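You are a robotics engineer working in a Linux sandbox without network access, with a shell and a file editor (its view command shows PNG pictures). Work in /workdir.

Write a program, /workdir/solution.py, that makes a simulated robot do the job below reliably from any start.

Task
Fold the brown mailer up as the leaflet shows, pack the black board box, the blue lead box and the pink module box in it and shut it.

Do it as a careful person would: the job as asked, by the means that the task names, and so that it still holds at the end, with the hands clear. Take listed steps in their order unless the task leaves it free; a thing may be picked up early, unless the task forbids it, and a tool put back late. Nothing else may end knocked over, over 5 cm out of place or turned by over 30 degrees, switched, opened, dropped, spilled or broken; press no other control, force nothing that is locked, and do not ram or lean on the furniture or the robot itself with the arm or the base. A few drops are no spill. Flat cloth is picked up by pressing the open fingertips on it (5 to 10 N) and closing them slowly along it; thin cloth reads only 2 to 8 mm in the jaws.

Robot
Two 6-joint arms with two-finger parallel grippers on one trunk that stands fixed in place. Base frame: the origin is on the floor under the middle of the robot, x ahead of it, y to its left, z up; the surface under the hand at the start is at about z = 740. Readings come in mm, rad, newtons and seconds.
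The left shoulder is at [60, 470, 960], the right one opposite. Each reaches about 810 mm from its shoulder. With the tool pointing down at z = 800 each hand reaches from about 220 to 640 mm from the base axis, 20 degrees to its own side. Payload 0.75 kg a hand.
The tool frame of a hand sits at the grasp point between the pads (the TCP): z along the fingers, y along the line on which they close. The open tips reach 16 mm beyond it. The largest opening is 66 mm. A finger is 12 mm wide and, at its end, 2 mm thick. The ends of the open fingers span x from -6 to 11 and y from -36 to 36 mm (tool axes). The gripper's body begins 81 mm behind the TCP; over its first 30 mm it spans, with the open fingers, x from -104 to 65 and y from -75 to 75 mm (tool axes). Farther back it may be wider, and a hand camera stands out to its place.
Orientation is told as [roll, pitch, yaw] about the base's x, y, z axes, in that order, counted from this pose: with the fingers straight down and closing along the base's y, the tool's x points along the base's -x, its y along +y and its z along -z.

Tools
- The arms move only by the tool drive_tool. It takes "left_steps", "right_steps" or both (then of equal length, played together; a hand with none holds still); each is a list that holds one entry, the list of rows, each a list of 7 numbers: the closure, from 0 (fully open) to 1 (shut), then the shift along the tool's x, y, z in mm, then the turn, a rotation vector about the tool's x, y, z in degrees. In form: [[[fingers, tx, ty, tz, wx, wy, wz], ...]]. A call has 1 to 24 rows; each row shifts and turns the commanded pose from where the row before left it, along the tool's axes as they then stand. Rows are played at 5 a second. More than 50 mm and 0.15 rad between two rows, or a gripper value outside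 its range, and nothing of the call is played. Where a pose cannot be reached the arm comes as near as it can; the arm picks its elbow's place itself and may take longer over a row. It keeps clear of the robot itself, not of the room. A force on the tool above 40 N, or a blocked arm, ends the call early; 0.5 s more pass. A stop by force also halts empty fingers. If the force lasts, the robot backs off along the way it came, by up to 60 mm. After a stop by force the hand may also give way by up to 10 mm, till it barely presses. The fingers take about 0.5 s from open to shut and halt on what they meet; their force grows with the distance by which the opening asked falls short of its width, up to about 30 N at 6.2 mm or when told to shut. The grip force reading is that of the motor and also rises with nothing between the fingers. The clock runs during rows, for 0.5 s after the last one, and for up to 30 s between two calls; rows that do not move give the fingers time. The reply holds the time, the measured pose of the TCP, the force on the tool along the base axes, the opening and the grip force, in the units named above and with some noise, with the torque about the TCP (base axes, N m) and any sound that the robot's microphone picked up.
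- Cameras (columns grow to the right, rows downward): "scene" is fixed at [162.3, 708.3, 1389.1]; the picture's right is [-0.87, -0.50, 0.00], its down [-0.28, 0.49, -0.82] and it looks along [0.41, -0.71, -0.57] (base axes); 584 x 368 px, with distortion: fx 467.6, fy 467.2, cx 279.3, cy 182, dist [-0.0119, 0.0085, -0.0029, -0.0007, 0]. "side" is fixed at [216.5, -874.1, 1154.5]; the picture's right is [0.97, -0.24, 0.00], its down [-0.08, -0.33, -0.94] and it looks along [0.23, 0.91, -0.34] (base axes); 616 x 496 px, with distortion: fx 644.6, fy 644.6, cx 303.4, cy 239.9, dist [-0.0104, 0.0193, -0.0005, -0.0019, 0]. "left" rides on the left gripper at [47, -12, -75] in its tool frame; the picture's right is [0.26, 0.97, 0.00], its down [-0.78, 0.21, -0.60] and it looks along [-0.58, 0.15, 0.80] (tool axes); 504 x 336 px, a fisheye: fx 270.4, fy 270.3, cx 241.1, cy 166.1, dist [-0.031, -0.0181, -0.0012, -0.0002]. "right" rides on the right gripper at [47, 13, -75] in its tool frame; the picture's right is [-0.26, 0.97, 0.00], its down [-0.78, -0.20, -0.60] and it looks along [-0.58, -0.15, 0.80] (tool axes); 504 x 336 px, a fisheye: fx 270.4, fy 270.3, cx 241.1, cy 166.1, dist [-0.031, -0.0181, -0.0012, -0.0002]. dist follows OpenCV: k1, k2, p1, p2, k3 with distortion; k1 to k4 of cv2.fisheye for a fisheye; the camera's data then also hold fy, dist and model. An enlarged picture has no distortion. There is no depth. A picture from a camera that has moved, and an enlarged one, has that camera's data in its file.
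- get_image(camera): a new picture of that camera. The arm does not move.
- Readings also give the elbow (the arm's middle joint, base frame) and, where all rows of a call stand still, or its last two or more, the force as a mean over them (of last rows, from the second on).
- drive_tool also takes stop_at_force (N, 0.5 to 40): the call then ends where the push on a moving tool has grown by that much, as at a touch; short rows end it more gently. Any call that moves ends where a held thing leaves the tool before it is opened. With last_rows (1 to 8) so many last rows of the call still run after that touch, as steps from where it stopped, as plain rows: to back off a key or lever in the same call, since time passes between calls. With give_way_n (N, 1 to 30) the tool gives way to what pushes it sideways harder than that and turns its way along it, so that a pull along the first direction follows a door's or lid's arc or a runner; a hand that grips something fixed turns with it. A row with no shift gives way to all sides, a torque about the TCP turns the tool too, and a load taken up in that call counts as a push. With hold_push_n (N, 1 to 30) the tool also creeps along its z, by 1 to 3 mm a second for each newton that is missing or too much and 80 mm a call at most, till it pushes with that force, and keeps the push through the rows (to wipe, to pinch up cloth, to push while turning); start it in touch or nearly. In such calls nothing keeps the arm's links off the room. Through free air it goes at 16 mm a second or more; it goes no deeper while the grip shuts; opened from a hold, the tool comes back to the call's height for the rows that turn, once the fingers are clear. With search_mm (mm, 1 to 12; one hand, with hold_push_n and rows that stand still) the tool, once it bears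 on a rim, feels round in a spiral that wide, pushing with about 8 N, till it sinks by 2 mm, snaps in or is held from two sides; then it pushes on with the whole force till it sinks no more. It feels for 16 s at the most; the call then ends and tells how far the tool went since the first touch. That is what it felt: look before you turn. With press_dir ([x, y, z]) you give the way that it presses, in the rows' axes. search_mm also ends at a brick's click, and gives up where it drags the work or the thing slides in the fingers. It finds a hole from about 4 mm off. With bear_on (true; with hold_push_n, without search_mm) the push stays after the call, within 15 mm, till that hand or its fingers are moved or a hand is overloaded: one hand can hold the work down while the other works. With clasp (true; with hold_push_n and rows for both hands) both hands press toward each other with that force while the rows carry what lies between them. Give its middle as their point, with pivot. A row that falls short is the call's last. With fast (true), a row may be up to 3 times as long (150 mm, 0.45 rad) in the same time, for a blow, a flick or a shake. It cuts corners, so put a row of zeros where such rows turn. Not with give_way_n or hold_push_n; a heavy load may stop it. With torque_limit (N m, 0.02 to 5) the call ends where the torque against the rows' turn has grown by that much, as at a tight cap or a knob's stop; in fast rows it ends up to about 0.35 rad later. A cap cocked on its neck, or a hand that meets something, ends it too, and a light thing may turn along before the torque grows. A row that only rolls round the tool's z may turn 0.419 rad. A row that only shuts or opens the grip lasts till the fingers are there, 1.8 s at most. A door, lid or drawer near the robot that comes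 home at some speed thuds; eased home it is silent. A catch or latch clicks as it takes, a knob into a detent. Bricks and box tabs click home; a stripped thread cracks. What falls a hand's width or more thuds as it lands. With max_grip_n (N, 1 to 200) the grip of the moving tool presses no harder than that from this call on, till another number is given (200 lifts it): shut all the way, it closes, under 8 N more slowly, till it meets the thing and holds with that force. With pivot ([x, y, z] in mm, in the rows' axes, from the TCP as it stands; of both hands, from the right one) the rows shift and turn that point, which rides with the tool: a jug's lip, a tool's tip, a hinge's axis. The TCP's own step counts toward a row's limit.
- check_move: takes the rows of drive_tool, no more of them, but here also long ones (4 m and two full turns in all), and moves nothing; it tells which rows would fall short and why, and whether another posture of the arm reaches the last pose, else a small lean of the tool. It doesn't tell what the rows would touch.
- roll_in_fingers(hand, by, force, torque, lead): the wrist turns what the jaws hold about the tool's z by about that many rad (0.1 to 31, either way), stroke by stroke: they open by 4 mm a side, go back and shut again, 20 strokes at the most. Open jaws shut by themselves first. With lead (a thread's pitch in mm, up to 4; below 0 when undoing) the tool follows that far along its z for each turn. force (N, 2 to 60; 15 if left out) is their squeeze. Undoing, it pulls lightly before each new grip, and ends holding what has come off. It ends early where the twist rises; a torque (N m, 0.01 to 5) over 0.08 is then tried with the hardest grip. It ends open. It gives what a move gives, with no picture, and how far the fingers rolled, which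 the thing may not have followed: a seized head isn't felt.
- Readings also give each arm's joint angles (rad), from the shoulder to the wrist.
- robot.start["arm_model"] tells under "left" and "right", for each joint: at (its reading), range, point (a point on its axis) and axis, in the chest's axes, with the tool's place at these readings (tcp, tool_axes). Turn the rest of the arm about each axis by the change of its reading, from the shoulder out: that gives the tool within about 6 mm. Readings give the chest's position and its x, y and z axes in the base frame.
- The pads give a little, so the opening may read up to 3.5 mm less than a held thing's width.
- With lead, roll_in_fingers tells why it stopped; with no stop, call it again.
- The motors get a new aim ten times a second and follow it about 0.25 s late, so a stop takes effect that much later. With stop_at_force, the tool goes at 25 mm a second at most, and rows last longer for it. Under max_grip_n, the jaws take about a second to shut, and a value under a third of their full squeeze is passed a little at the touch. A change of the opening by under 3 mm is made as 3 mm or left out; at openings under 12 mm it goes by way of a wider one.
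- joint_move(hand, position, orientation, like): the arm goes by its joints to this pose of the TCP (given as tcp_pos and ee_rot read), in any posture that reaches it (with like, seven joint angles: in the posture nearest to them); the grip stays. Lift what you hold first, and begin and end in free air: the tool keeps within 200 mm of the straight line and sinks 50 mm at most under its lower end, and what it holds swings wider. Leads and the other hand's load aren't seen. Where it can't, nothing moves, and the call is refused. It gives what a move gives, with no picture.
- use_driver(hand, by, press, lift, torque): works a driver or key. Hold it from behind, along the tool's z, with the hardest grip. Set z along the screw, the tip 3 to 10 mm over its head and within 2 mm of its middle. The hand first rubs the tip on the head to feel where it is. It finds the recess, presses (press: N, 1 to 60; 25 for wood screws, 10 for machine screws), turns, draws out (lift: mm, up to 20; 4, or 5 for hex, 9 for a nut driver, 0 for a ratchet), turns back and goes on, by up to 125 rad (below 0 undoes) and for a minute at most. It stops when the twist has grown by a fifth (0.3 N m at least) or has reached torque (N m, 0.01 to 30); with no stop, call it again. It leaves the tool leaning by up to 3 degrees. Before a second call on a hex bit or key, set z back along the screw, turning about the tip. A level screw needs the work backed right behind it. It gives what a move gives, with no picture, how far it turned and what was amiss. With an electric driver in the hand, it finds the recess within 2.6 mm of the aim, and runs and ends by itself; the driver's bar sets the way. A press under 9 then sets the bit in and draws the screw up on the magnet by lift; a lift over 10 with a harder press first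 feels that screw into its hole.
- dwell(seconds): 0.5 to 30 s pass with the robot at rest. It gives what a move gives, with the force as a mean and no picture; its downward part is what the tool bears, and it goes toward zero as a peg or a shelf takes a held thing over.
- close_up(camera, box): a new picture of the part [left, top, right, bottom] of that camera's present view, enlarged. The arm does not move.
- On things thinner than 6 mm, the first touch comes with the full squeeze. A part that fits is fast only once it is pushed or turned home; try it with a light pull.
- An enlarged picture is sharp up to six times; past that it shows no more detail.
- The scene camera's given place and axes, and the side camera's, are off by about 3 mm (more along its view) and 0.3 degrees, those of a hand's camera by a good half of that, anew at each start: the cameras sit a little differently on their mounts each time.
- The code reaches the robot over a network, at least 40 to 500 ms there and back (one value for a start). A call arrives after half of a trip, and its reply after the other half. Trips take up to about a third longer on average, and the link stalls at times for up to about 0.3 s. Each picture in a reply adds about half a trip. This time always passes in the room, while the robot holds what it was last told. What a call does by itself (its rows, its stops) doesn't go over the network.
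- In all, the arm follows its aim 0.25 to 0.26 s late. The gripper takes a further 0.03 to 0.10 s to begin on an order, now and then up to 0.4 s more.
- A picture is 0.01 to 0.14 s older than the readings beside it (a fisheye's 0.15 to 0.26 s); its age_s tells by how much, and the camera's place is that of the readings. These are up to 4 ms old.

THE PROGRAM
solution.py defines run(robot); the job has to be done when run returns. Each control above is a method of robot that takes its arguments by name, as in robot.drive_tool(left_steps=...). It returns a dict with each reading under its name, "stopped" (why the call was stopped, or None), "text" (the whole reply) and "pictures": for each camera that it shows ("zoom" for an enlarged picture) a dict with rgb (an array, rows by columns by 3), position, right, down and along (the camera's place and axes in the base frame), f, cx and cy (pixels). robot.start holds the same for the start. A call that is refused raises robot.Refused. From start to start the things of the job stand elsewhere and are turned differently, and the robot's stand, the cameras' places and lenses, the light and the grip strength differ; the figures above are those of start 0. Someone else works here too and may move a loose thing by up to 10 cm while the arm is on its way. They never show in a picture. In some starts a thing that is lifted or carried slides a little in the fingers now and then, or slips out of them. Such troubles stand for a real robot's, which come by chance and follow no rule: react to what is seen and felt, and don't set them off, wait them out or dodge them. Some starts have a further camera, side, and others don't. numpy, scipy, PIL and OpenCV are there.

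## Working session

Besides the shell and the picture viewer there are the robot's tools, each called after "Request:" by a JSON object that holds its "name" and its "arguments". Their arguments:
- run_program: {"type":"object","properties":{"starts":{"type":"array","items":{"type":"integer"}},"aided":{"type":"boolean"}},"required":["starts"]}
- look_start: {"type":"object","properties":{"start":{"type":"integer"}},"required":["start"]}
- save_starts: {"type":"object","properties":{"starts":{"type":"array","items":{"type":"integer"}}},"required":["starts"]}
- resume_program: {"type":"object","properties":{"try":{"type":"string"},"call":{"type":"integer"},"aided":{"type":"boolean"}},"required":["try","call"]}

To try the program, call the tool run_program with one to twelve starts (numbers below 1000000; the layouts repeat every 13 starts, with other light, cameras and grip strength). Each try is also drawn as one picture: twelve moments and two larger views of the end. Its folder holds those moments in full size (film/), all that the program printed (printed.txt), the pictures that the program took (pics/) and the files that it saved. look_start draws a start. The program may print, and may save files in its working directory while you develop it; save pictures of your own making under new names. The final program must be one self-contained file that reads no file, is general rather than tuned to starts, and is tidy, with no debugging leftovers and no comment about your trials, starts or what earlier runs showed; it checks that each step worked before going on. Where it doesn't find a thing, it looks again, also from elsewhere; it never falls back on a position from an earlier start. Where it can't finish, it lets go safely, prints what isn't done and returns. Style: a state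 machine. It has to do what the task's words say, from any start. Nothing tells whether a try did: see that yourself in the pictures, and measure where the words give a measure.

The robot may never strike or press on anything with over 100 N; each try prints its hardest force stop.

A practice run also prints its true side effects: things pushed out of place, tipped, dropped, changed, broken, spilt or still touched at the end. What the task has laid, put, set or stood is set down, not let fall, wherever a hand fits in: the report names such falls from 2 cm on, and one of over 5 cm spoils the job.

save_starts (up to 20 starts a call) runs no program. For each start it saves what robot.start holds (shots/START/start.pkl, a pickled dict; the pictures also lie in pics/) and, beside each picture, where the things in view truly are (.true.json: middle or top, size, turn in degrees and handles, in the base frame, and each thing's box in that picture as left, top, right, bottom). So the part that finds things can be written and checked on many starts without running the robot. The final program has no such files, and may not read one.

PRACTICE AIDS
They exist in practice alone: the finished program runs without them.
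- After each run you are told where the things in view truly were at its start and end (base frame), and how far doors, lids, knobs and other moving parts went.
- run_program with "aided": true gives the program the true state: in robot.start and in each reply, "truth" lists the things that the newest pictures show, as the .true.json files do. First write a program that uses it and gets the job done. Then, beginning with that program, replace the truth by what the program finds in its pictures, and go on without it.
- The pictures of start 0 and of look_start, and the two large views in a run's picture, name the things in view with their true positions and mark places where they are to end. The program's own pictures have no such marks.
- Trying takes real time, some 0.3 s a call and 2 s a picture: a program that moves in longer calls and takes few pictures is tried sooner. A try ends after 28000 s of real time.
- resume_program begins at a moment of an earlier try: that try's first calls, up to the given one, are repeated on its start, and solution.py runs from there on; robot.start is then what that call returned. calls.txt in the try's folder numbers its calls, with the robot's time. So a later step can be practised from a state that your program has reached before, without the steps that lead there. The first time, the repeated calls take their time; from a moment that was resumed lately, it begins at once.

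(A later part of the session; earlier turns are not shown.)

View /workdir/tmp/m.png

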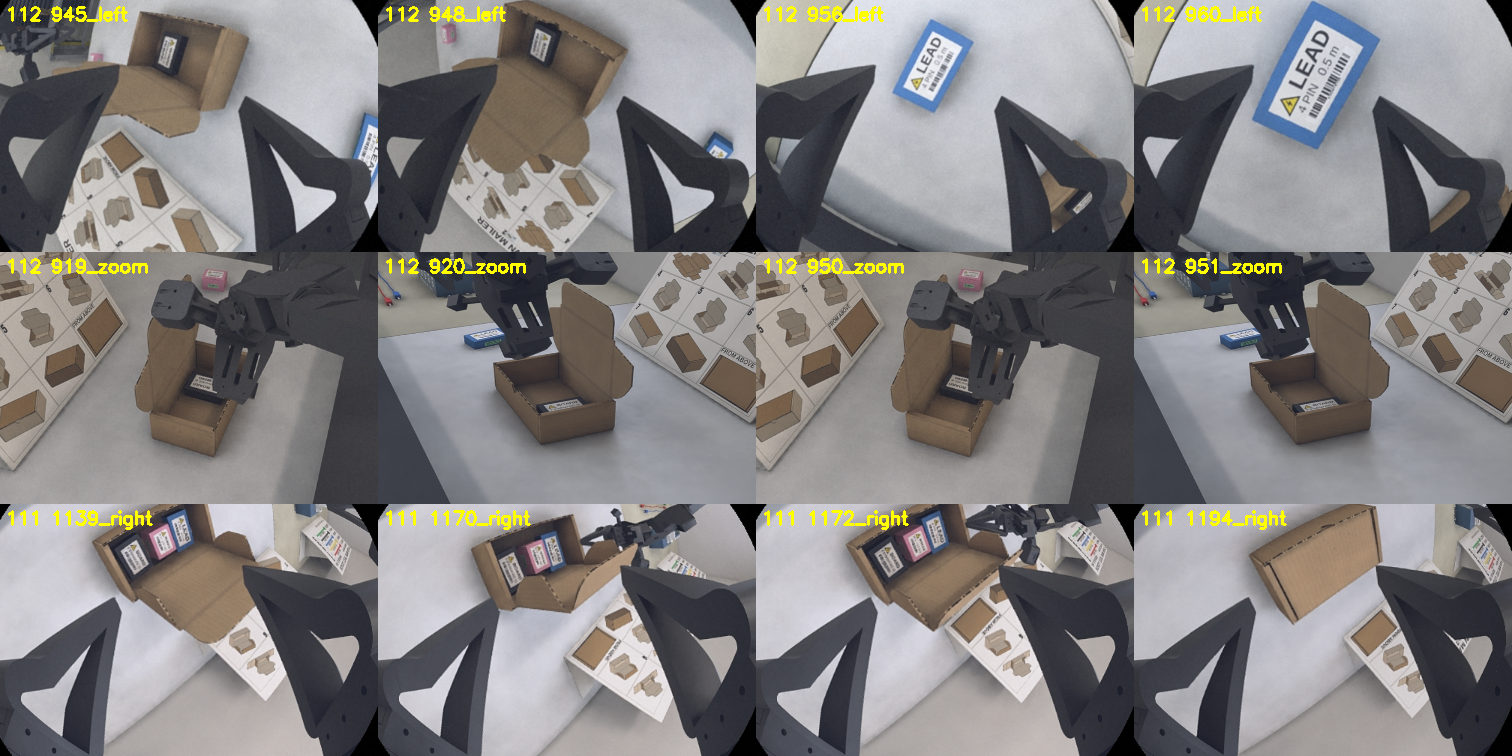

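```bash
cd /workdir && ls parts dev && wc -l parts/* && cat parts/60_pack*
```

```text
dev:
base0.py
blank.py
build.py
clr.py
dry.py
ed.py
harness.py
kin.py
last.sh
lastlook.py
lg.sh
lib1.py
matplotlib_free.py
mk.py
mont.py
opt.py
sw.sh
sweep.py
vl.py

parts:
10_geometry.py
20_vision.py
22_track.py
25_items.py
30_motion.py
40_job.py
50_walls.py
60_pack.py
70_states.py
   264 parts/10_geometry.py
   229 parts/20_vision.py
   105 parts/22_track.py
   112 parts/25_items.py
   246 parts/30_motion.py
   309 parts/40_job.py
   280 parts/50_walls.py
   299 parts/60_pack.py
   243 parts/70_states.py
  2087 total


class Packing(Workplace):
    """The steps that move the three boxes."""

    def grasp_of(self, item):
        """The best way to take a box across its width: (ease, pitch, heading)."""
        if self.is_inside(item):
            twist = wrap(item.heading - self.mailer.heading, 180)
            return 0, 16, self.mailer.heading + np.clip(twist, -15, 15)
        arm, options = self.arms[item.hand], []
        for twist in (0, -14, 14, 180):
            for pitch in (16, 22):
                heading = self.bearing(item.hand, item.centre)
                heading += wrap(item.heading - heading, 180) + twist
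                axes = turn(UP, heading) @ attitude(item.hand, 0, 0, pitch, 180)
                motor = item.centre + axes @ [-104, 0, -97]
                ease = min(motor[0] - 180, 20, *(arm.ease(item.centre + z * UP, axes) for z in (0, 100)))
                options.append((ease - (pitch - 16) / 2 - min(abs(twist), 16) / 3, pitch, heading))
        return max(options)

    def at_item(self, item, height, **more):
        """The goal of the grasp, with the fingertips this high over what the box lies on."""
        _, pitch, heading = item.grasp
        point = item.centre + turn(UP, heading) @ [-GRIP_OFFSET, 0, 0]
        return Goal(np.array([*point[:2], item.floor + height]),
                    turn(UP, heading) @ attitude(item.hand, 0, 0, pitch, 180), **more)

    def bearing(self, hand, point):
        """The direction in which a point lies from a hand's shoulder."""
        x, y, _ = point - self.arms[hand].kin.points[0]
        return np.degrees(np.arctan2(y, x))

    def draw_nearer(self, item):
        """Slide a box that lies far off, or hard by the mailer, toward the shoulder."""
        hand = item.hand
        outward = turn(UP, self.bearing(hand, item.centre))
        way = unit([0, 0.6 * SIGN[hand], 0] - outward[:, 0])
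        ahead = min(5, item.size[1] / 2 - 0.85 * item.size[2])      # so that it does not tip
        top = item.centre + item.size[2] / 2 * UP + ahead * way
        self.move({hand: [Goal(top + 80 * UP - 60 * outward[:, 0], outward @ attitude(hand, 0, 0, 34),
                               grip=1.0), Goal(top + 14 * UP)]}, settle=True)
        self.move({hand: [Goal(top + UP, pace=5), Goal(force=-4 * UP, rows=2),
                          Goal(top + UP + 90 * way, outward @ attitude(hand, 0, 0, 24),
                               force=way - 4 * UP, pace=10)]})
        self.let_go(hand)
        item.centre += 90 * way

    def close_in(self, name):
        """Bring the open hand just over a box, looking anew on the way; gives the box."""
        item, height = self.items[name], 110
        for _ in range(7):
            hand = item.hand
            item.grasp = self.grasp_of(item)
            inside = self.is_inside(item)
            if not inside and (item.grasp[0] < 0 or self.is_inside(item, 55)):
                self.draw_nearer(item)
                item.grasp = self.grasp_of(item)
            if inside and height == 110:
                self.move({hand: [self.gate(hand)]})
            self.move({hand: [self.at_item(item, height, grip=0.0), Goal(rows=1)]}, settle=True)
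            views = self.eyes.look(hand); note(self,'hover',name,height,titem(self,name,0),views=views)
            seen = find_in_tray(views, self.mailer, name) if inside else find_item(views, name)
            shift = np.linalg.norm(seen.centre - item.centre) if seen else np.inf
            twist = wrap(seen.heading - item.heading, 180) if seen else 0
            if height < 110 and shift < 8 and abs(twist) < 7:
                seen.hand, seen.grasp = hand, item.grasp
                return seen
            height = seen.size[2] + 14 if shift < 25 and abs(twist) < 25 else 110
            if height == 110:
                self.move({hand: [Goal(shift=(TABLE + 110 - self.arms[hand].pose()[0][2]) * UP)]})
            if inside and height == 110:
                self.move({hand: [self.gate(hand)]})
            self.items[name] = seen
            self.find_items()
            item = self.items[name]
        raise Trouble(f"the {name} box does not stay in sight")

    def sink(self, hand, goal, **options):
        """Go down to a goal, aiming off by the lag so far; gives how far the hand was held up."""
        lag = self.arms[hand].lag()
        goal.shift = goal.shift - lag
        self.move({hand: [goal, Goal(rows=1)]}, **options)
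        say(self,hand,'lower')
        return self.arms[hand].lag()[2] - max(lag[2], -4)

    def lower(self, hand, goals, **options):
        """Go down by stages; if something is in the way, come up again."""
        for goal in goals:
            if self.sink(hand, goal, **options) > 5:
                self.move({hand: [Goal(shift=30 * UP, pace=10)]}, **options)
                raise Trouble("something is in the way of the hand")

    def pick(self, name):
        """Take a box, unless it is held already, and lift it just off the table."""
        if self.held:
            return
        item = self.close_in(name)
        hand = item.hand
        self.move({hand: [self.at_item(item, item.size[2] + 6)]}, settle=True)
        self.lower(hand, [self.at_item(item, z, pace=6) for z in (item.size[2] - 8, item.grip_height)])
        self.move({hand: [self.at_item(item, item.grip_height)]}, settle=True)
        self.move({hand: [Goal(grip=1.0, rows=7)]}, max_grip_n=18)
        say(self,hand,'picked')
        self.held = item
        self.check_grip()
        self.move({hand: [Goal(shift=12 * UP, pace=6)]}, carrying=True)
        self.check_grip()

    def check_grip(self):
        item = self.held
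        if not -5 < self.body.gap(item.hand) - item.size[1] < 8:
            self.items[item.name] = self.held = None
            raise Trouble(f"the {item.name} box is not in the fingers")

    def carry(self, height, *goals):
        """Lift the box that is held this far over the table, and take it along the goals."""
        hand = self.held.hand
        rise = TABLE + self.held.grip_height + height - self.arms[hand].pose()[0][2]
        self.move({hand: [Goal(shift=max(rise, 0) * UP), *goals]}, settle=True, carrying=True)
        self.check_grip()

    def set_down(self, goal, room):
        """Lower the box that is held till it stands, and open the fingers by this much."""
        hand = self.held.hand
        for z in (6, 1, -4):
            goal.shift, goal.pace = z * UP, 3
            if self.sink(hand, goal, carrying=True) > 2.5:
                break
        self.check_grip()
        self.held = None
        self.move({hand: [Goal(grip=max(0, 1 - (self.body.gap(hand) + room) / 66), rows=4),
                          Goal(shift=30 * UP, pace=8), Goal(shift=55 * UP)]}, max_grip_n=200)

    def in_the_way(self):
        """The boxes that lie where the hands or the mailer will pass, the outermost first."""
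        found = [item for item in self.items.values()
                 if (SIGN[item.hand] * (item.corners()[:, 1] - WORK_AREA[item.hand])).min() < 0]
        return sorted(found, key=lambda item: -abs(item.centre[1]))

    def parking_for(self, item):
        """The nearest bare place beside the work area, and whether the way to it is free."""
        others = np.array([other.centre for other in self.items.values() if other.name != item.name])
        edge, options = WORK_AREA[item.hand], []
        for x in range(310, 560, 15):
            for beyond in (55, 70):
                place = np.array([x, edge + SIGN[item.hand] * beyond, item.centre[2]])
                under = (np.abs(TABLE_MAP - place)[..., :2] < [55, 45]).all(-1)
                room = np.linalg.norm(others - place, axis=1).min()
                way = np.linalg.norm(np.linspace(item.centre, place, 12)[:, None] - others, axis=2).min()
                cost = (np.linalg.norm(place - item.centre) + 900 * (1 - self.bare[under].mean())
                        + 10 * max(0, 120 - room) + 150 * (way < 95))
                options.append((cost, tuple(place), way >= 95))
        return min(options)[1:]

    def park(self):
        """Set the box that is held aside."""
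        item = self.held
        (x, y, _), free = self.parking_for(item)
        hand, pitch = item.hand, item.grasp[1]
        places = []
        for askew in range(-150, 181, 30):
            place = Item(item.name, x, y, self.bearing(hand, np.array([x, y, 0])) + askew, item.size)
            place.grasp = (0, pitch, place.heading)
            goal = self.at_item(place, 20)
            places.append((min(20, self.arms[hand].ease(goal.point, goal.axes))
                           - abs(wrap(place.heading - item.grasp[2])) / 20
                           - 15 * abs(sind(place.heading)), askew, place))
        place = max(places)[2]
        height = np.clip(self.arms[hand].pose()[0][2] - TABLE - item.grip_height, 16 if free else 46, 90)
        self.carry(height, self.at_item(place, item.grip_height + height, pace=20),
                   self.at_item(place, item.grip_height + 14))
        self.set_down(self.at_item(place, item.grip_height), 16)
        self.items[item.name] = place

    def put(self, v):
        """Set the box that is held on the mailer's floor."""
        item = self.held
        hand, (_, pitch, heading) = item.hand, item.grasp
        pose = (SIGN[hand] * wrap(heading - item.heading, 180), 0, pitch, 180)

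        def at(z, **more):
            return self.at(hand, MIDDLE_U - GRIP_OFFSET, SIGN[hand] * v, z + item.grip_height, pose, **more)

        self.carry(80, self.at(hand, -30, 190, 80 + item.grip_height, pose),
                   at(80), at(70, pace=8))
        self.glance()
        self.lower(hand, [at(z, pace=8) for z in (58, 45, 32, 16)], carrying=True)
        self.set_down(at(CARD), 8)
        x, y, _ = self.mailer.to_base([MIDDLE_U, v, 0])
        self.items[item.name] = (find_in_tray(self.eyes.look(hand), self.mailer, item.name)
                                 or Item(item.name, x, y, self.mailer.heading, item.size, TABLE + CARD))
        self.move({hand: [self.aside(hand)]})

    def spread(self, hand):
        """Open the fingers between the two outer boxes, to make room for the third."""
        def at(z, **more):
            return self.at(hand, MIDDLE_U + 3, SIGN[hand] * PACKING["pink"], z, (0, 0, 15, 180), **more)

        self.move({hand: [self.gate(hand, grip=1.0), at(110)]})
        self.glance()
        self.move({hand: [at(55)]}, settle=True)
        self.lower(hand, [at(z, pace=8) for z in (43, 32, 11)])
        self.move({hand: [*(Goal(grip=grip) for grip in np.linspace(0.9, 0.36, 11)), Goal(rows=2),
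                          Goal(grip=0.7, rows=2), at(110, pace=20), self.gate(hand)]})


class Closing(Workplace):
    """The steps that shut the lid."""

    def hold_contents(self, hand):
        """Pin the mailer through the box in its middle."""
        self.pin(hand, [self.gate(hand, grip=1.0), self.at(hand, -30, 20, 110, (0, 20, 22, 195))],
                 [self.at(hand, -8, 5, 52)], self.at(hand, -8, 5, 38, pace=6), LIGHT_HOLD)

    def leave_contents(self, hand):
        self.move({hand: [Goal(force=np.zeros(3), rows=2), Goal(shift=10 * UP, pace=5),
                          self.at(hand, -35, 20, 95), self.at(hand, -70, 210, 130, (0, 15, 10, 190)),
                          self.at(hand, -60, 220, 140, (0, 20))]})

    def fold_wing(self, hand):
        """Sweep a wing round with the shut fingertips, coming from the side. The lid gives way
        at first, and the fingers follow it."""
        start, lid = self.angle(hand, "wing"), self.angle(hand, "lid")

        def face(a, reach=39, off=0, push=0.0, **more):
            point = (LID_U + 47, WING_V + reach, np.interp(a, [0, 70, 110], [-7, -3, -3]) - off)
            angles = {"wing": a, "lid": lid + push * np.interp(a, [60, 100], [6, 0])}
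            goal = self.on(hand, "wing", point, angles, None, (0, 0, push), grip=1.0, **more)
            yaw = np.interp(a, [0, 70, 150], [-26, -8, 12])
            goal.axes = self.mailer.axes @ attitude(hand, yaw, 76, 0, -72)
            return goal

        self.move({hand: [face(start, 100, 16), face(start, 39, 16)]}, settle=True)
        say(self,hand,f'wing from {start:.0f}'); see(self,'wing0',size=400,at=(0,0,100),cam='scene')
        self.move({hand: [face(a, push=np.interp(a - start, [0, 18], [0.3, 1.3]))
                          for a in np.linspace(start, 152, 28)]})
        self.wait(SETTING_TIME); say(self,hand,'swept'); see(self,'wing',size=400,at=(0,0,100),cam='scene')
        self.mailer.angles[hand + " wing"] = 90
        self.move({hand: [*(face(a) for a in range(140, 79, -10)), face(80, off=70)]})

    def from_front(self, pitch, lean=18):
        """The right hand's axes, closing across the lid's creases and swung toward the robot."""
        return self.mailer.axes @ turn([0, -1, 0], pitch) @ attitude("right", 0, lean, 0, -90)

    def crease_tuck(self):
        """Take the tuck flap by its edge and bend it forward while the lid stays upright."""
        def held(lid, tuck, reach=32, slack=0, **more):
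            return self.on("right", "tuck", (TUCK_U + reach, 40, CARD / 2), {"lid": lid, "tuck": tuck},
                           axes=self.from_front(lid + tuck + slack), **more)

        lid, tuck = self.mailer.angles["lid"], self.mailer.angles["tuck"]
        self.move({"right": [self.at("right", -10, 200, 260, (0, 30, 0, -90), grip=0.4),
                             held(lid, tuck, 68, slack=8)]}, settle=True)
        self.move({"right": [held(lid, tuck, pace=10)]}, settle=True)
        self.move({"right": [Goal(grip=1.0, rows=4)]})
        say(self,'right','grasp')
        if self.body.gap("right") < 0.8:
            raise Trouble("the tuck flap is not in the fingers")
        self.move({"right": [held(1, tuck, pace=5),
                             *(held(1, a, slack=min(a - tuck, 3)) for a in np.arange(tuck + 3, 94, 3))]})
        self.wait(SETTING_TIME)
        say(self,'right','tuck'); see(self,'bent',size=400,at=(0,0,100),cam='scene')
        self.mailer.angles.update({"lid": 3, "tuck": 57})
        self.move({"right": [*(held(1, a) for a in range(90, 54, -6)), Goal(grip=0.6, rows=3),
                             held(1, 54, 75, pace=15)]})

    def tuck_in(self):
        """Get the ridge between lid and tuck flap into the jaws and lead the flap into the box;
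        then the rear finger alone presses the lid home."""
        def by_flap(lid, tuck, reach, pitch, back, down, off=0):
            goal = self.on("right", "tuck", (TUCK_U + reach, 10, -off), {"lid": lid, "tuck": tuck},
                           axes=self.from_front(pitch, np.interp(lid, [0, 40], [24, 10])),
                           finger=-20.5, grip=1 - 41 / 66)
            goal.force = self.mailer.axes @ [back / 2, 0, -down / 1.35]
            return goal

        def by_lid(lid, gap, pitch, back, down):
            goal = self.on("right", "lid", (TUCK_U - 38, 10, 0), {"lid": lid},
                           axes=self.from_front(pitch, 10), finger=gap / 2, grip=1 - gap / 66)
            goal.force = self.mailer.axes @ [back / 2, 0, -down / 1.35]
            return goal

        def follow(place, *stations):
            for first, last in zip(stations, stations[1:]):
                goals = [place(*station) for station in np.linspace(first, last, 8)[1:]]
                self.move({"right": goals, "left": [Goal(force=-LIGHT_HOLD * UP - goal.force * [1, 1, 0])
                                                    for goal in goals]})
                say(self,'right',finger=-20.5); see(self,str(last),size=350,at=(0,0,70),cam='scene',save=last[0]>44)

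        lid = np.clip(self.mailer.angles["lid"], 0, 10)
        start = (lid, 55, 38, 0, 0, 0)
        self.move({"right": [by_flap(lid, 55, 38, 8, 0, 0, off=45), by_flap(*start, off=10)]}, settle=True)
        follow(by_flap, start, (10, 75, 38, 0, -1.5, 3.5), (22, 95, 38, 0, 0, 5.5),
               (35, 116, 37, 3, 0.5, 6), (52, 120, 38, 22, 1.5, 5.5), (70, 118, 38, 38, 3, 4.5))
        follow(by_lid, (70, 41, 38, 3, 4.5), (73, 56, 0, -1, 4), (92, 60, -6, 0, 10))
        self.wait(SETTING_TIME)
        self.mailer.angles.update({"lid": 90, "tuck": 89})
        self.let_go(*HANDS)
```

```bash
cd /workdir && cat parts/30_motion*
```

```text
# ---------------------------------------------------------------- arms

TIP = 16.0      # from the TCP to the fingertips
WRIST = 216.0   # from the fingertips back to the wrist
REACH = 604.0   # from the shoulder to the wrist, at the most
JAW = 33.0      # from the TCP to one open finger


class Trouble(Exception):
    """A step did not go as meant."""


class Goal:
    """A waypoint of the fingertips, in the base frame. What is left out stays as it is.

    finger picks a point beside the middle, force is what the tips are to push with,
    pace is the mm per row and rows the least number of rows."""

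    def __init__(self, point=None, axes=None, shift=(0, 0, 0), grip=None, force=None,
                 finger=0.0, pace=30.0, rows=1):
        self.point, self.axes, self.shift, self.finger = point, axes, shift, finger
        self.grip, self.force, self.pace, self.rows = grip, force, pace, rows


class Arm:
    """One soft arm: its joints as read, as aimed at, and the pose that is commanded."""

    STIFFNESS = np.array([43.0, 265.0, 227.0, 10.0, 37.0, 10.4])    # N m per rad
    DEAD_BAND = np.radians([0.1, 0.08, 0.1, 0.25, 0.2, 0.5])

    def __init__(self, start, hand):
        self.kin = Kinematics(start, hand)
        self.q = self.kin.home
        self.offsets, self.sense, self.grip = np.zeros(6), np.zeros(6), 0.0
        self.let_be()

    def let_be(self):
        """Take the place where the arm stands as its aim and command."""
        self.aim, self.command = self.q, self.kin.forward(self.q)
        self.force, self.trim = np.zeros(3), np.zeros(6)

    def pose(self, q=None):
        """The true fingertip point and tool axes."""
        tcp, axes = self.kin.forward((self.q if q is None else q) + self.offsets)
        return tcp + TIP * axes[:, 2], axes

    def lag(self):
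        return self.pose()[0] - self.pose(self.aim)[0]

    def solve(self, tip, axes, q):
        q, miss = self.kin.inverse(tip - TIP * axes[:, 2], axes, q + self.offsets)
        return q - self.offsets, miss

    def spare_reach(self, tip, axes):
        """By how many mm the wrist stays inside its reach at this pose."""
        wrist = tip - WRIST * axes[:, 2]
        return REACH - np.linalg.norm(wrist - self.kin.chain(self.q)[2][1])

    def ease(self, tip, axes):
        """How well a pose suits the arm; below zero it is too near a joint's stop, the end of
        the reach or the straight wrist."""
        seeds = ([*self.kin.home[:5], spin] for spin in (0, -2, 2))
        q, miss = min((self.solve(tip, axes, np.array(q)) for q in seeds), key=lambda found: found[1])
        to_stop = np.abs(self.kin.limits - q[:, None]).min()
        return min(self.spare_reach(tip, axes), 150 * (q[4] - 0.3), 200 * (to_stop - 0.08)) - miss

    def plan(self, goals):
        """Joint angles, grip and force, row by row."""
        steps = [(self.aim, self.grip, self.force)]
        for goal in goals:
            steps += self.leg(goal, *steps[-1])
        return steps[1:]

    def leg(self, goal, q, grip, force):
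        """The rows to one goal; the wrist spins the long way round if its stop is in the way."""
        tip, axes = self.pose(q)
        start = tip + goal.finger * axes[:, 1]
        way = (start if goal.point is None else goal.point) + goal.shift - start
        change = np.eye(3) if goal.axes is None else axes.T @ goal.axes
        tilt = unit(np.cross(UP, change[:, 2])) * np.arccos(np.clip(change[2, 2], -1, 1))
        spin = to_rotvec(from_rotvec(-tilt) @ change)[2]
        gain = np.zeros(3) if goal.force is None else goal.force - force
        grip = grip if goal.grip is None else goal.grip
        paths = []
        for spin in (spin, spin - np.copysign(2 * np.pi, spin)):
            count = int(np.ceil(max(goal.rows, np.linalg.norm(way) / goal.pace,
                                    np.linalg.norm([*tilt, spin]) / 0.105)))
            steps, joints, worst = [], q, 0.0
            for part in np.arange(1, count + 1) / count:
                now = axes @ from_rotvec(tilt * part) @ from_rotvec(spin * part * UP)
                joints, miss = self.solve(start + way * part - goal.finger * now[:, 1], now, joints)
                steps.append((joints, grip, force + gain * part))
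                worst = max(worst, miss)
            if worst < 6:
                return steps
            if miss < 6:
                paths.append((worst, steps))
        if not paths:
            raise Trouble(f"the place {np.round(start + way)} is out of reach")
        return min(paths, key=lambda path: path[0])[1]

    def lead(self, q, force):
        """How far the joints must be commanded ahead to beat friction and to push."""
        tcp, axes, points, joints = self.kin.chain(q + self.offsets)
        torque = np.cross(joints, tcp + TIP * axes[:, 2] - points) @ force / 1000
        shoulder = np.interp(np.hypot(*(tcp - points[1])[:2]), [330, 600], [0.5, 1.3])
        friction = np.where(self.sense > 0, [0.3, 0.45, 0.35, 0.2, 0.15, 0.2],
                            [0.3, shoulder, 0.4, 0.2, 0.15, 0.2])
        return torque / self.STIFFNESS + np.radians(friction) * self.sense + self.trim

    def row(self, q, grip, force):
        self.sense = np.clip(self.sense + (q - self.aim) / np.radians(0.1), -1, 1)
        self.aim, self.grip, self.force = q, grip, force
        (tcp, axes), (new_tcp, new_axes) = self.command, self.kin.forward(q + self.lead(q, force))
        shift, swing = axes.T @ (new_tcp - tcp), to_rotvec(axes.T @ new_axes)
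        scale = 1 / max(1, np.linalg.norm(shift) / 49.5, np.linalg.norm(swing) / 0.149)
        self.command = (tcp + axes @ shift * scale, axes @ from_rotvec(swing * scale))
        return [float(grip), *(shift * scale).tolist(), *np.degrees(swing * scale).tolist()]

    def correct(self):
        """Lead on the joints that stick short of their aim."""
        miss = self.aim - self.q
        off = np.abs(miss) > self.DEAD_BAND
        onward = np.sign(miss) == np.sign(self.sense)
        self.trim = np.where(off, (self.trim + 0.8 * miss) * onward, self.trim)
        self.sense = np.where(off, np.sign(miss), self.sense)
        return [(self.aim, self.grip, self.force)]


class Body:
    """Both arms, moved along waypoints."""

    def __init__(self, robot):
        self.robot, self.reply, self.clicks = robot, robot.start, 0
        self.arms = {hand: Arm(robot.start, hand) for hand in HANDS}

    def move(self, ways, settle=False, **options):
        """ways gives a list of goals for each hand that is to move; they run together."""
        plans = {hand: self.arms[hand].plan(goals) for hand, goals in ways.items()}
        for hand in ways:
            self.arms[hand].trim = np.zeros(6)
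        self.play(plans, **options)
        for _ in range(3 if settle else 0):
            lagging = [hand for hand in ways if np.linalg.norm(self.arms[hand].lag()) > 1.2]
            if lagging:
                self.play({hand: self.arms[hand].correct() for hand in lagging})

    def play(self, plans, carrying=False, **options):
        """Send the rows. Card that slips from between the fingers ends a call; unless
        something is being carried, the rest of the rows follow."""
        first, length = 0, max(map(len, plans.values()))
        while first < length:
            indices = range(first, min(first + 24, length))
            steps = {hand + "_steps": [[self.arms[hand].row(*plan[min(i, len(plan) - 1)])
                                        for i in indices]] for hand, plan in plans.items()}
            self.reply = self.robot.drive_tool(**steps, **options)
            for hand, arm in self.arms.items():
                arm.q = np.array(self.reply[hand + "_joint angles"])[Kinematics.JOINTS]
            self.clicks += self.reply["text"].count("click")
            stopped = self.reply["stopped"]
            if not stopped and "out of reach" not in self.reply["text"]:
                first += 24
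                continue
            for hand in HANDS if stopped else plans:
                arm = self.arms[hand]
                plans.setdefault(hand, [(arm.aim, arm.grip, arm.force)])
                arm.let_be()
            slip = re.search(r"row (\d+).*left the tool", stopped or "")
            if carrying or not slip:
                raise Trouble(f"the arm was stopped: {stopped or 'out of reach'}")
            first = min(first + max(1, int(slip[1])), length - 1)

    def gap(self, hand):
        return self.reply[hand + "_finger_gap"]

    def load(self, hand):
        """How hard a hand presses down."""
        return self.reply[hand + "_ft_force"][2]


# ---------------------------------------------------------------- cameras

class Eyes:
    """Takes pictures and knows how far each camera sits from its given place."""

    def __init__(self, robot, body):
        self.robot, self.body, self.arms = robot, body, body.arms
        self.fixed = {name: dict(view, rgb=None, shape=view["rgb"].shape[1::-1])
                      for name, view in robot.start["pictures"].items() if name in ("scene", "side")}
        self.nudges = {name: np.zeros(6) for name in [*HANDS, *self.fixed]}
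        self.white = {}

    def shoot(self, name, middle=None):
        """A picture. That of a fixed camera is enlarged round the middle, if one is given."""
        if name in self.fixed and middle is not None:
            whole = self.fixed[name]
            reach = 290 * whole["f"] / np.linalg.norm(middle - whole["position"]) * np.array([1, 0.75])
            box = np.clip(project(whole, middle) + [-reach, reach], 0, whole["shape"]).astype(int)
            if (box[1] - box[0]).min() > 40:
                reply = self.robot.close_up(camera=name, box=box.ravel().tolist())
                return dict(reply["pictures"]["zoom"], name=name)
        view = dict(self.robot.get_image(camera=name)["pictures"][name], name=name)
        if name in HANDS:
            arm = self.arms[name]
            view.update(q=arm.q, hidden=hidden_pixels(view, *arm.kin.forward(arm.q), self.body.gap(name)))
        return view

    def learn_colours(self, views):
        for name in {view["name"] for view in views}:
            found = [table_colour(view) for view in views if view["name"] == name]
            found = [colour for colour in found if colour is not None]
            self.white[name] = np.median(found, 0) if found else np.full(3, 180.0)
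        for view in views:
            view["colours"] = balanced(view, self.white[view["name"]])

    def placed(self, view):
        """A picture with its camera's true place."""
        cam = nudged_camera(view, self.nudges[view["name"]])
        if view["name"] not in HANDS:
            return cam
        arm = self.arms[view["name"]]
        tcp, axes = arm.kin.forward(view["q"])
        true_tcp, true_axes = arm.kin.forward(view["q"] + arm.offsets)
        rot = true_axes @ axes.T
        return moved_camera(cam, rot, true_tcp - rot @ tcp)

    def look(self, *names, middle=None):
        views = [self.shoot(name, middle) for name in names]
        return [self.placed(dict(view, colours=balanced(view, self.white[view["name"]])))
                for view in views]

    def calibrate(self, views, mailer):
        """Fit the blank's place, the joints' offsets and the cameras' mounts to the pictures."""
        def model(x):
            blocks = x[3:].reshape(-1, 6)
            for hand, block in zip(HANDS, blocks):
                self.arms[hand].offsets = np.radians(block)
            self.nudges = dict(zip(self.nudges, blocks[2:]))
            return [self.placed(view) for view in views], mailer.changed(PLACE, x)

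        spreads = ([15, 15, 4] + [1.5, 0.5, 0.6, 3, 0.7, 3] * 2 + ([1.7] * 3 + [0.18] * 3) * 2
                   + [3, 3, 6, 0.3, 0.3, 0.3] * len(self.fixed))
        x, _, agree = fit_contours(model, spreads, [40, 40, 30, 20, 12, 6, 4, 3])
        return model(x)[1], agree
```

```bash
cd /workdir && cat parts/70_states* && cat dev/lg.sh && ls runs | tail -8 && ls runs/089_start112 && cat runs/089_start112/printed.txt | head -20
```

```text
# ---------------------------------------------------------------- the state machine

class Job(Folding, Packing, Closing):
    """Each state does one step and looks at what came of it. The next state is the first
    step that, by what was seen, is not yet done; after trouble it is "recover"."""

    TRIES = {"survey": 3, "search": 12, "centre": 10, "side_wall": 5, "pack": 7, "recover": 30}

    AT_BOX_PLACE = ("ears", "side_wall", "pack", "wing", "lid")

    def __init__(self, robot):
        super().__init__(robot)
        self.tries, self.watched = {}, []
        self.clicked, self.packed = dict.fromkeys(HANDS, 0), set()

    def work(self, state=("survey",)):
        """Go from state to state; gives the state at which it gave up, or None."""
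        while state:
            mark(self,state)
            self.tries[state] = self.tried(*state) + 1
            if self.tries[state] > self.TRIES.get(state[0], 4):
                return state
            try:
                getattr(self, "do_" + state[0])(*state[1:])
                state = self.next_state()
            except (Trouble, ValueError, self.body.robot.Refused) as trouble:
                print("trouble:", trouble)
                oops(self,trouble)
                state = ("recover",)

    def tried(self, *state):
        return self.tries.get(state, 0)

    def next_state(self):
        if self.mailer is None:
            return ("survey",)
        if self.lost():
            return ("search",)
        state = self.next_fold() or self.next_box() or self.next_lid_step()
        if state and state[0] in self.AT_BOX_PLACE and self.has_strayed(self.tried(*state)):
            return ("clear", self.held.name) if self.held else ("centre", BOX_PLACE)
        return state

    def next_fold(self):
        open_sides = [hand for hand in ("right", "left") if not self.is_locked(hand)]
        if self.packed or not open_sides:
            return None
        if self.in_the_way():
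            return "clear", (self.held or self.in_the_way()[0]).name
        if max(self.angle(hand, "outer", "rim", "inner") for hand in HANDS) < 10:
            state = self.next_wall()
            if state:
                return state
        for hand in open_sides:
            if self.open_ears(hand) and self.angle(hand, "outer") < 20:
                return "ears", hand
        return "side_wall", open_sides[0]

    def next_wall(self):
        angles = self.mailer.angles
        if angles["back"] < 84 - 2 * self.tried("back_wall") and angles["front"] < 60:
            if not self.is_at(BACK_WALL_PLACE):
                return "centre", BACK_WALL_PLACE
            return ("handle",) if angles["back"] < 15 and angles["right wing"] < 25 else ("back_wall",)
        if not self.is_at(BOX_PLACE):
            return "centre", BOX_PLACE
        ears = max(self.angle(hand, "front ear") for hand in HANDS)
        if ears < 30 and angles["front"] < 93 - 2 * self.tried("front_wall"):
            return ("front_wall",)

    def next_box(self):
        for name in PACKING:
            if name not in self.packed and not self.is_in_place(name):
                return "pack", name
            self.packed.add(name)

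    def next_lid_step(self):
        if self.mailer.angles["lid"] < 45:
            for hand in ("right", "left"):
                if self.angle(hand, "wing") < 82 - self.tried("wing", hand):
                    return "wing", hand
        if self.mailer.angles["lid"] < 86:
            return ("lid",)

    def has_strayed(self, tries):
        """Whether the mailer is far from its place, and has sides by which to draw it back.
        Less is allowed for a step that has been tried before."""
        return not self.is_at(BOX_PLACE, max(0, 14 - 7 * tries)) and all(
            self.is_locked(hand) or self.angle(hand, "outer") < 10 for hand in HANDS)

    def is_at(self, place, slack=0):
        slack += self.tried("centre", place)
        miss = np.abs([self.mailer.x - place[0], self.mailer.y - place[1], wrap(self.mailer.heading)])
        return (miss < [9 + slack, 12 + slack, 3.5 + slack / 2]).all()

    def is_in_place(self, name):
        item, slack = self.items[name], 4 * self.tried("pack", name) ** 2
        miss = self.mailer.to_local(item.centre)[1] - PACKING[name]
        twist = wrap(item.heading - self.mailer.heading, 180)
        return not self.held and self.is_inside(item) and max(abs(miss), abs(twist)) < 8 + slack

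    def open_ears(self, hand):
        return [wall for wall in ("front", "back")
                if self.angle(hand, wall + " ear") < 80 - 3 * self.tried("ears", hand)]

    def is_locked(self, hand):
        """An outer wall that is not locked springs open."""
        return self.angle(hand, "outer") > 84 and self.clicked[hand] + self.tried("side_wall", hand) > 2

    def watch(self, *creases, hands=HANDS):
        """Name the creases that the step will change."""
        self.watched = [name for name in CREASES
                        if any(name == sided(hand, crease) for hand in hands for crease in creases)]

    def do_recover(self):
        if self.held:
            with suppress(Trouble):
                self.check_grip()
        self.withdraw_both()
        if self.mailer:
            self.inspect(self.watched, [OTHER[self.held.hand]] if self.held else HANDS)

    def do_survey(self):
        self.survey()

    def do_search(self):
        self.find_items()

    def do_clear(self, name):
        self.watch()
        self.pick(name)
        self.park()
        if not self.in_the_way():
            self.inspect()

    def do_centre(self, place):
        self.watch()
        self.slide(*place, 0)
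        self.inspect()

    def do_handle(self):
        self.watch("wing", hands=["right"])
        self.raise_wing()
        self.inspect(self.watched)

    def do_back_wall(self):
        self.watch("front", "back", "lid", "back ear", "wing")
        if self.mailer.angles["front"] < 12 and self.mailer.angles["back"] < 15:
            self.hold("left", -74, 60, (-20, 15, 2))
            self.take_wing()
            self.start_front_crease()
            self.inspect(["front"], ["left"], target=(-60, 0, 10))
            if self.mailer.angles["front"] < 12:
                raise Trouble("the front wall has stayed flat")
        else:
            self.take_wing()
        self.fold_back_wall()
        self.inspect(self.watched)

    def do_front_wall(self):
        self.watch("front", "back", "front ear")
        self.fold_front_wall()
        self.inspect(self.watched)

    def do_ears(self, hand):
        self.watch("front", "back", "front ear", "back ear", hands=[hand])
        self.reach_in(OTHER[hand], -2, 15, (0, 21, 9, 190), down=LIGHT_HOLD + 2)
        self.move({hand: [self.at(hand, -60, 190, 110, (0, 30, 0, -30), grip=1.0)]})
        for wall in self.open_ears(hand):
            self.fold_ear(hand, wall)
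        self.move({hand: [self.at(hand, -60, 210, 130, (0, 20))]})
        self.reach_out(OTHER[hand])
        self.inspect(self.watched)

    def do_side_wall(self, hand):
        self.watch("outer", "rim", "inner", hands=[hand])
        self.reach_in(OTHER[hand], -2, 45 if hand == "right" else 41, (0, 19, 9, 190))
        if self.angle(hand, "outer", "rim", "inner") < 12:
            self.start_flap(hand)
            self.inspect(self.watched, [hand], **FLAP_VIEWS)
            if self.angle(hand, "outer", "rim", "inner") < 10:
                raise Trouble("the side flap has stayed flat")
        if self.angle(hand, "outer") < 30:
            self.raise_side_wall(hand)
            self.inspect(self.watched, [hand], **FLAP_VIEWS)
            if self.angle(hand, "outer") < 30:
                raise Trouble("the side wall has not come up")
        clicks = self.body.clicks
        self.roll_side_wall(hand)
        self.lock_side_wall(hand)
        self.seat_side_wall(hand)
        self.clicked[hand] += self.body.clicks - clicks
        self.reach_out(OTHER[hand])
        self.inspect([hand + " outer", "front", "back"] if self.clicked[hand] >= 2 else self.watched)

    def do_pack(self, name):
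        self.watch()
        if len(self.packed) == 2 and not self.held and not self.is_inside(self.items[name]):
            self.spread(self.items[name].hand)
        self.pick(name)
        self.put(PACKING[name] + (0, 0, -4, 4)[(self.tried("pack", name) - 1) % 4])
        self.inspect()

    def do_wing(self, hand):
        self.watch("lid", "wing", hands=[hand])
        self.hold_contents(OTHER[hand])
        self.fold_wing(hand)
        self.leave_contents(OTHER[hand])
        self.inspect(self.watched, **LID_VIEWS)

    def do_lid(self):
        self.watch("lid", "tuck")
        self.hold_rim("left")
        if self.mailer.angles["tuck"] < 45:
            self.crease_tuck()
            self.inspect(self.watched, ["right"], **LID_VIEWS)
            if self.mailer.angles["tuck"] < 45:
                raise Trouble("the tuck flap has stayed straight")
        self.tuck_in()
        self.inspect(self.watched)

    def give_up(self, state):
        """Put back a box that is held, clear the hands and tell what is left to do."""
        if self.held:
            with suppress(Trouble, self.body.robot.Refused):
                item = self.held
                self.carry(80, *(self.at_item(item, item.grip_height + z) for z in (80, 14)))
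                self.set_down(self.at_item(item, item.grip_height), 16)
        self.withdraw_both()
        left_out = [name for name in PACKING if name not in self.packed]
        print(f"Not done: the step {' '.join(map(str, state))} failed. The mailer is not shut",
              f"and these boxes are not packed: {', '.join(left_out)}." if left_out else "yet.")


def run(robot):
    job = Job(robot)
    failed = job.work()
    if failed:
        job.give_up(failed)
    else:
        print("The mailer is folded, packed and shut.")
#!/bin/bash
# lg.sh run from to
grep -v "^     [0-9]\|^      l \|   find\|^table\|lower\|^     down" /workdir/runs/$1/log.txt | awk -v a="MARK $2" -v b="MARK ${3:-zzz}" 'index($0,a){p=1} index($0,b){p=0} p' | sed 's/; the commanded pose is now the measured one//; s/ (the readings are from.*//' | cut -c1-${W:-150}
087_start106
088_start106
089_start107
089_start108
089_start109
089_start110
089_start111
089_start112
calls.txt
film
film.png
pics
printed.txt
solution.py
trouble: something is in the way of the hand
trouble: something is in the way of the hand
trouble: something is in the way of the hand
trouble: something is in the way of the hand
trouble: something is in the way of the hand
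trouble: something is in the way of the hand
trouble: something is in the way of the hand
Not done: the step pack blue failed. The mailer is not shut and these boxes are not packed: blue, pink.
```

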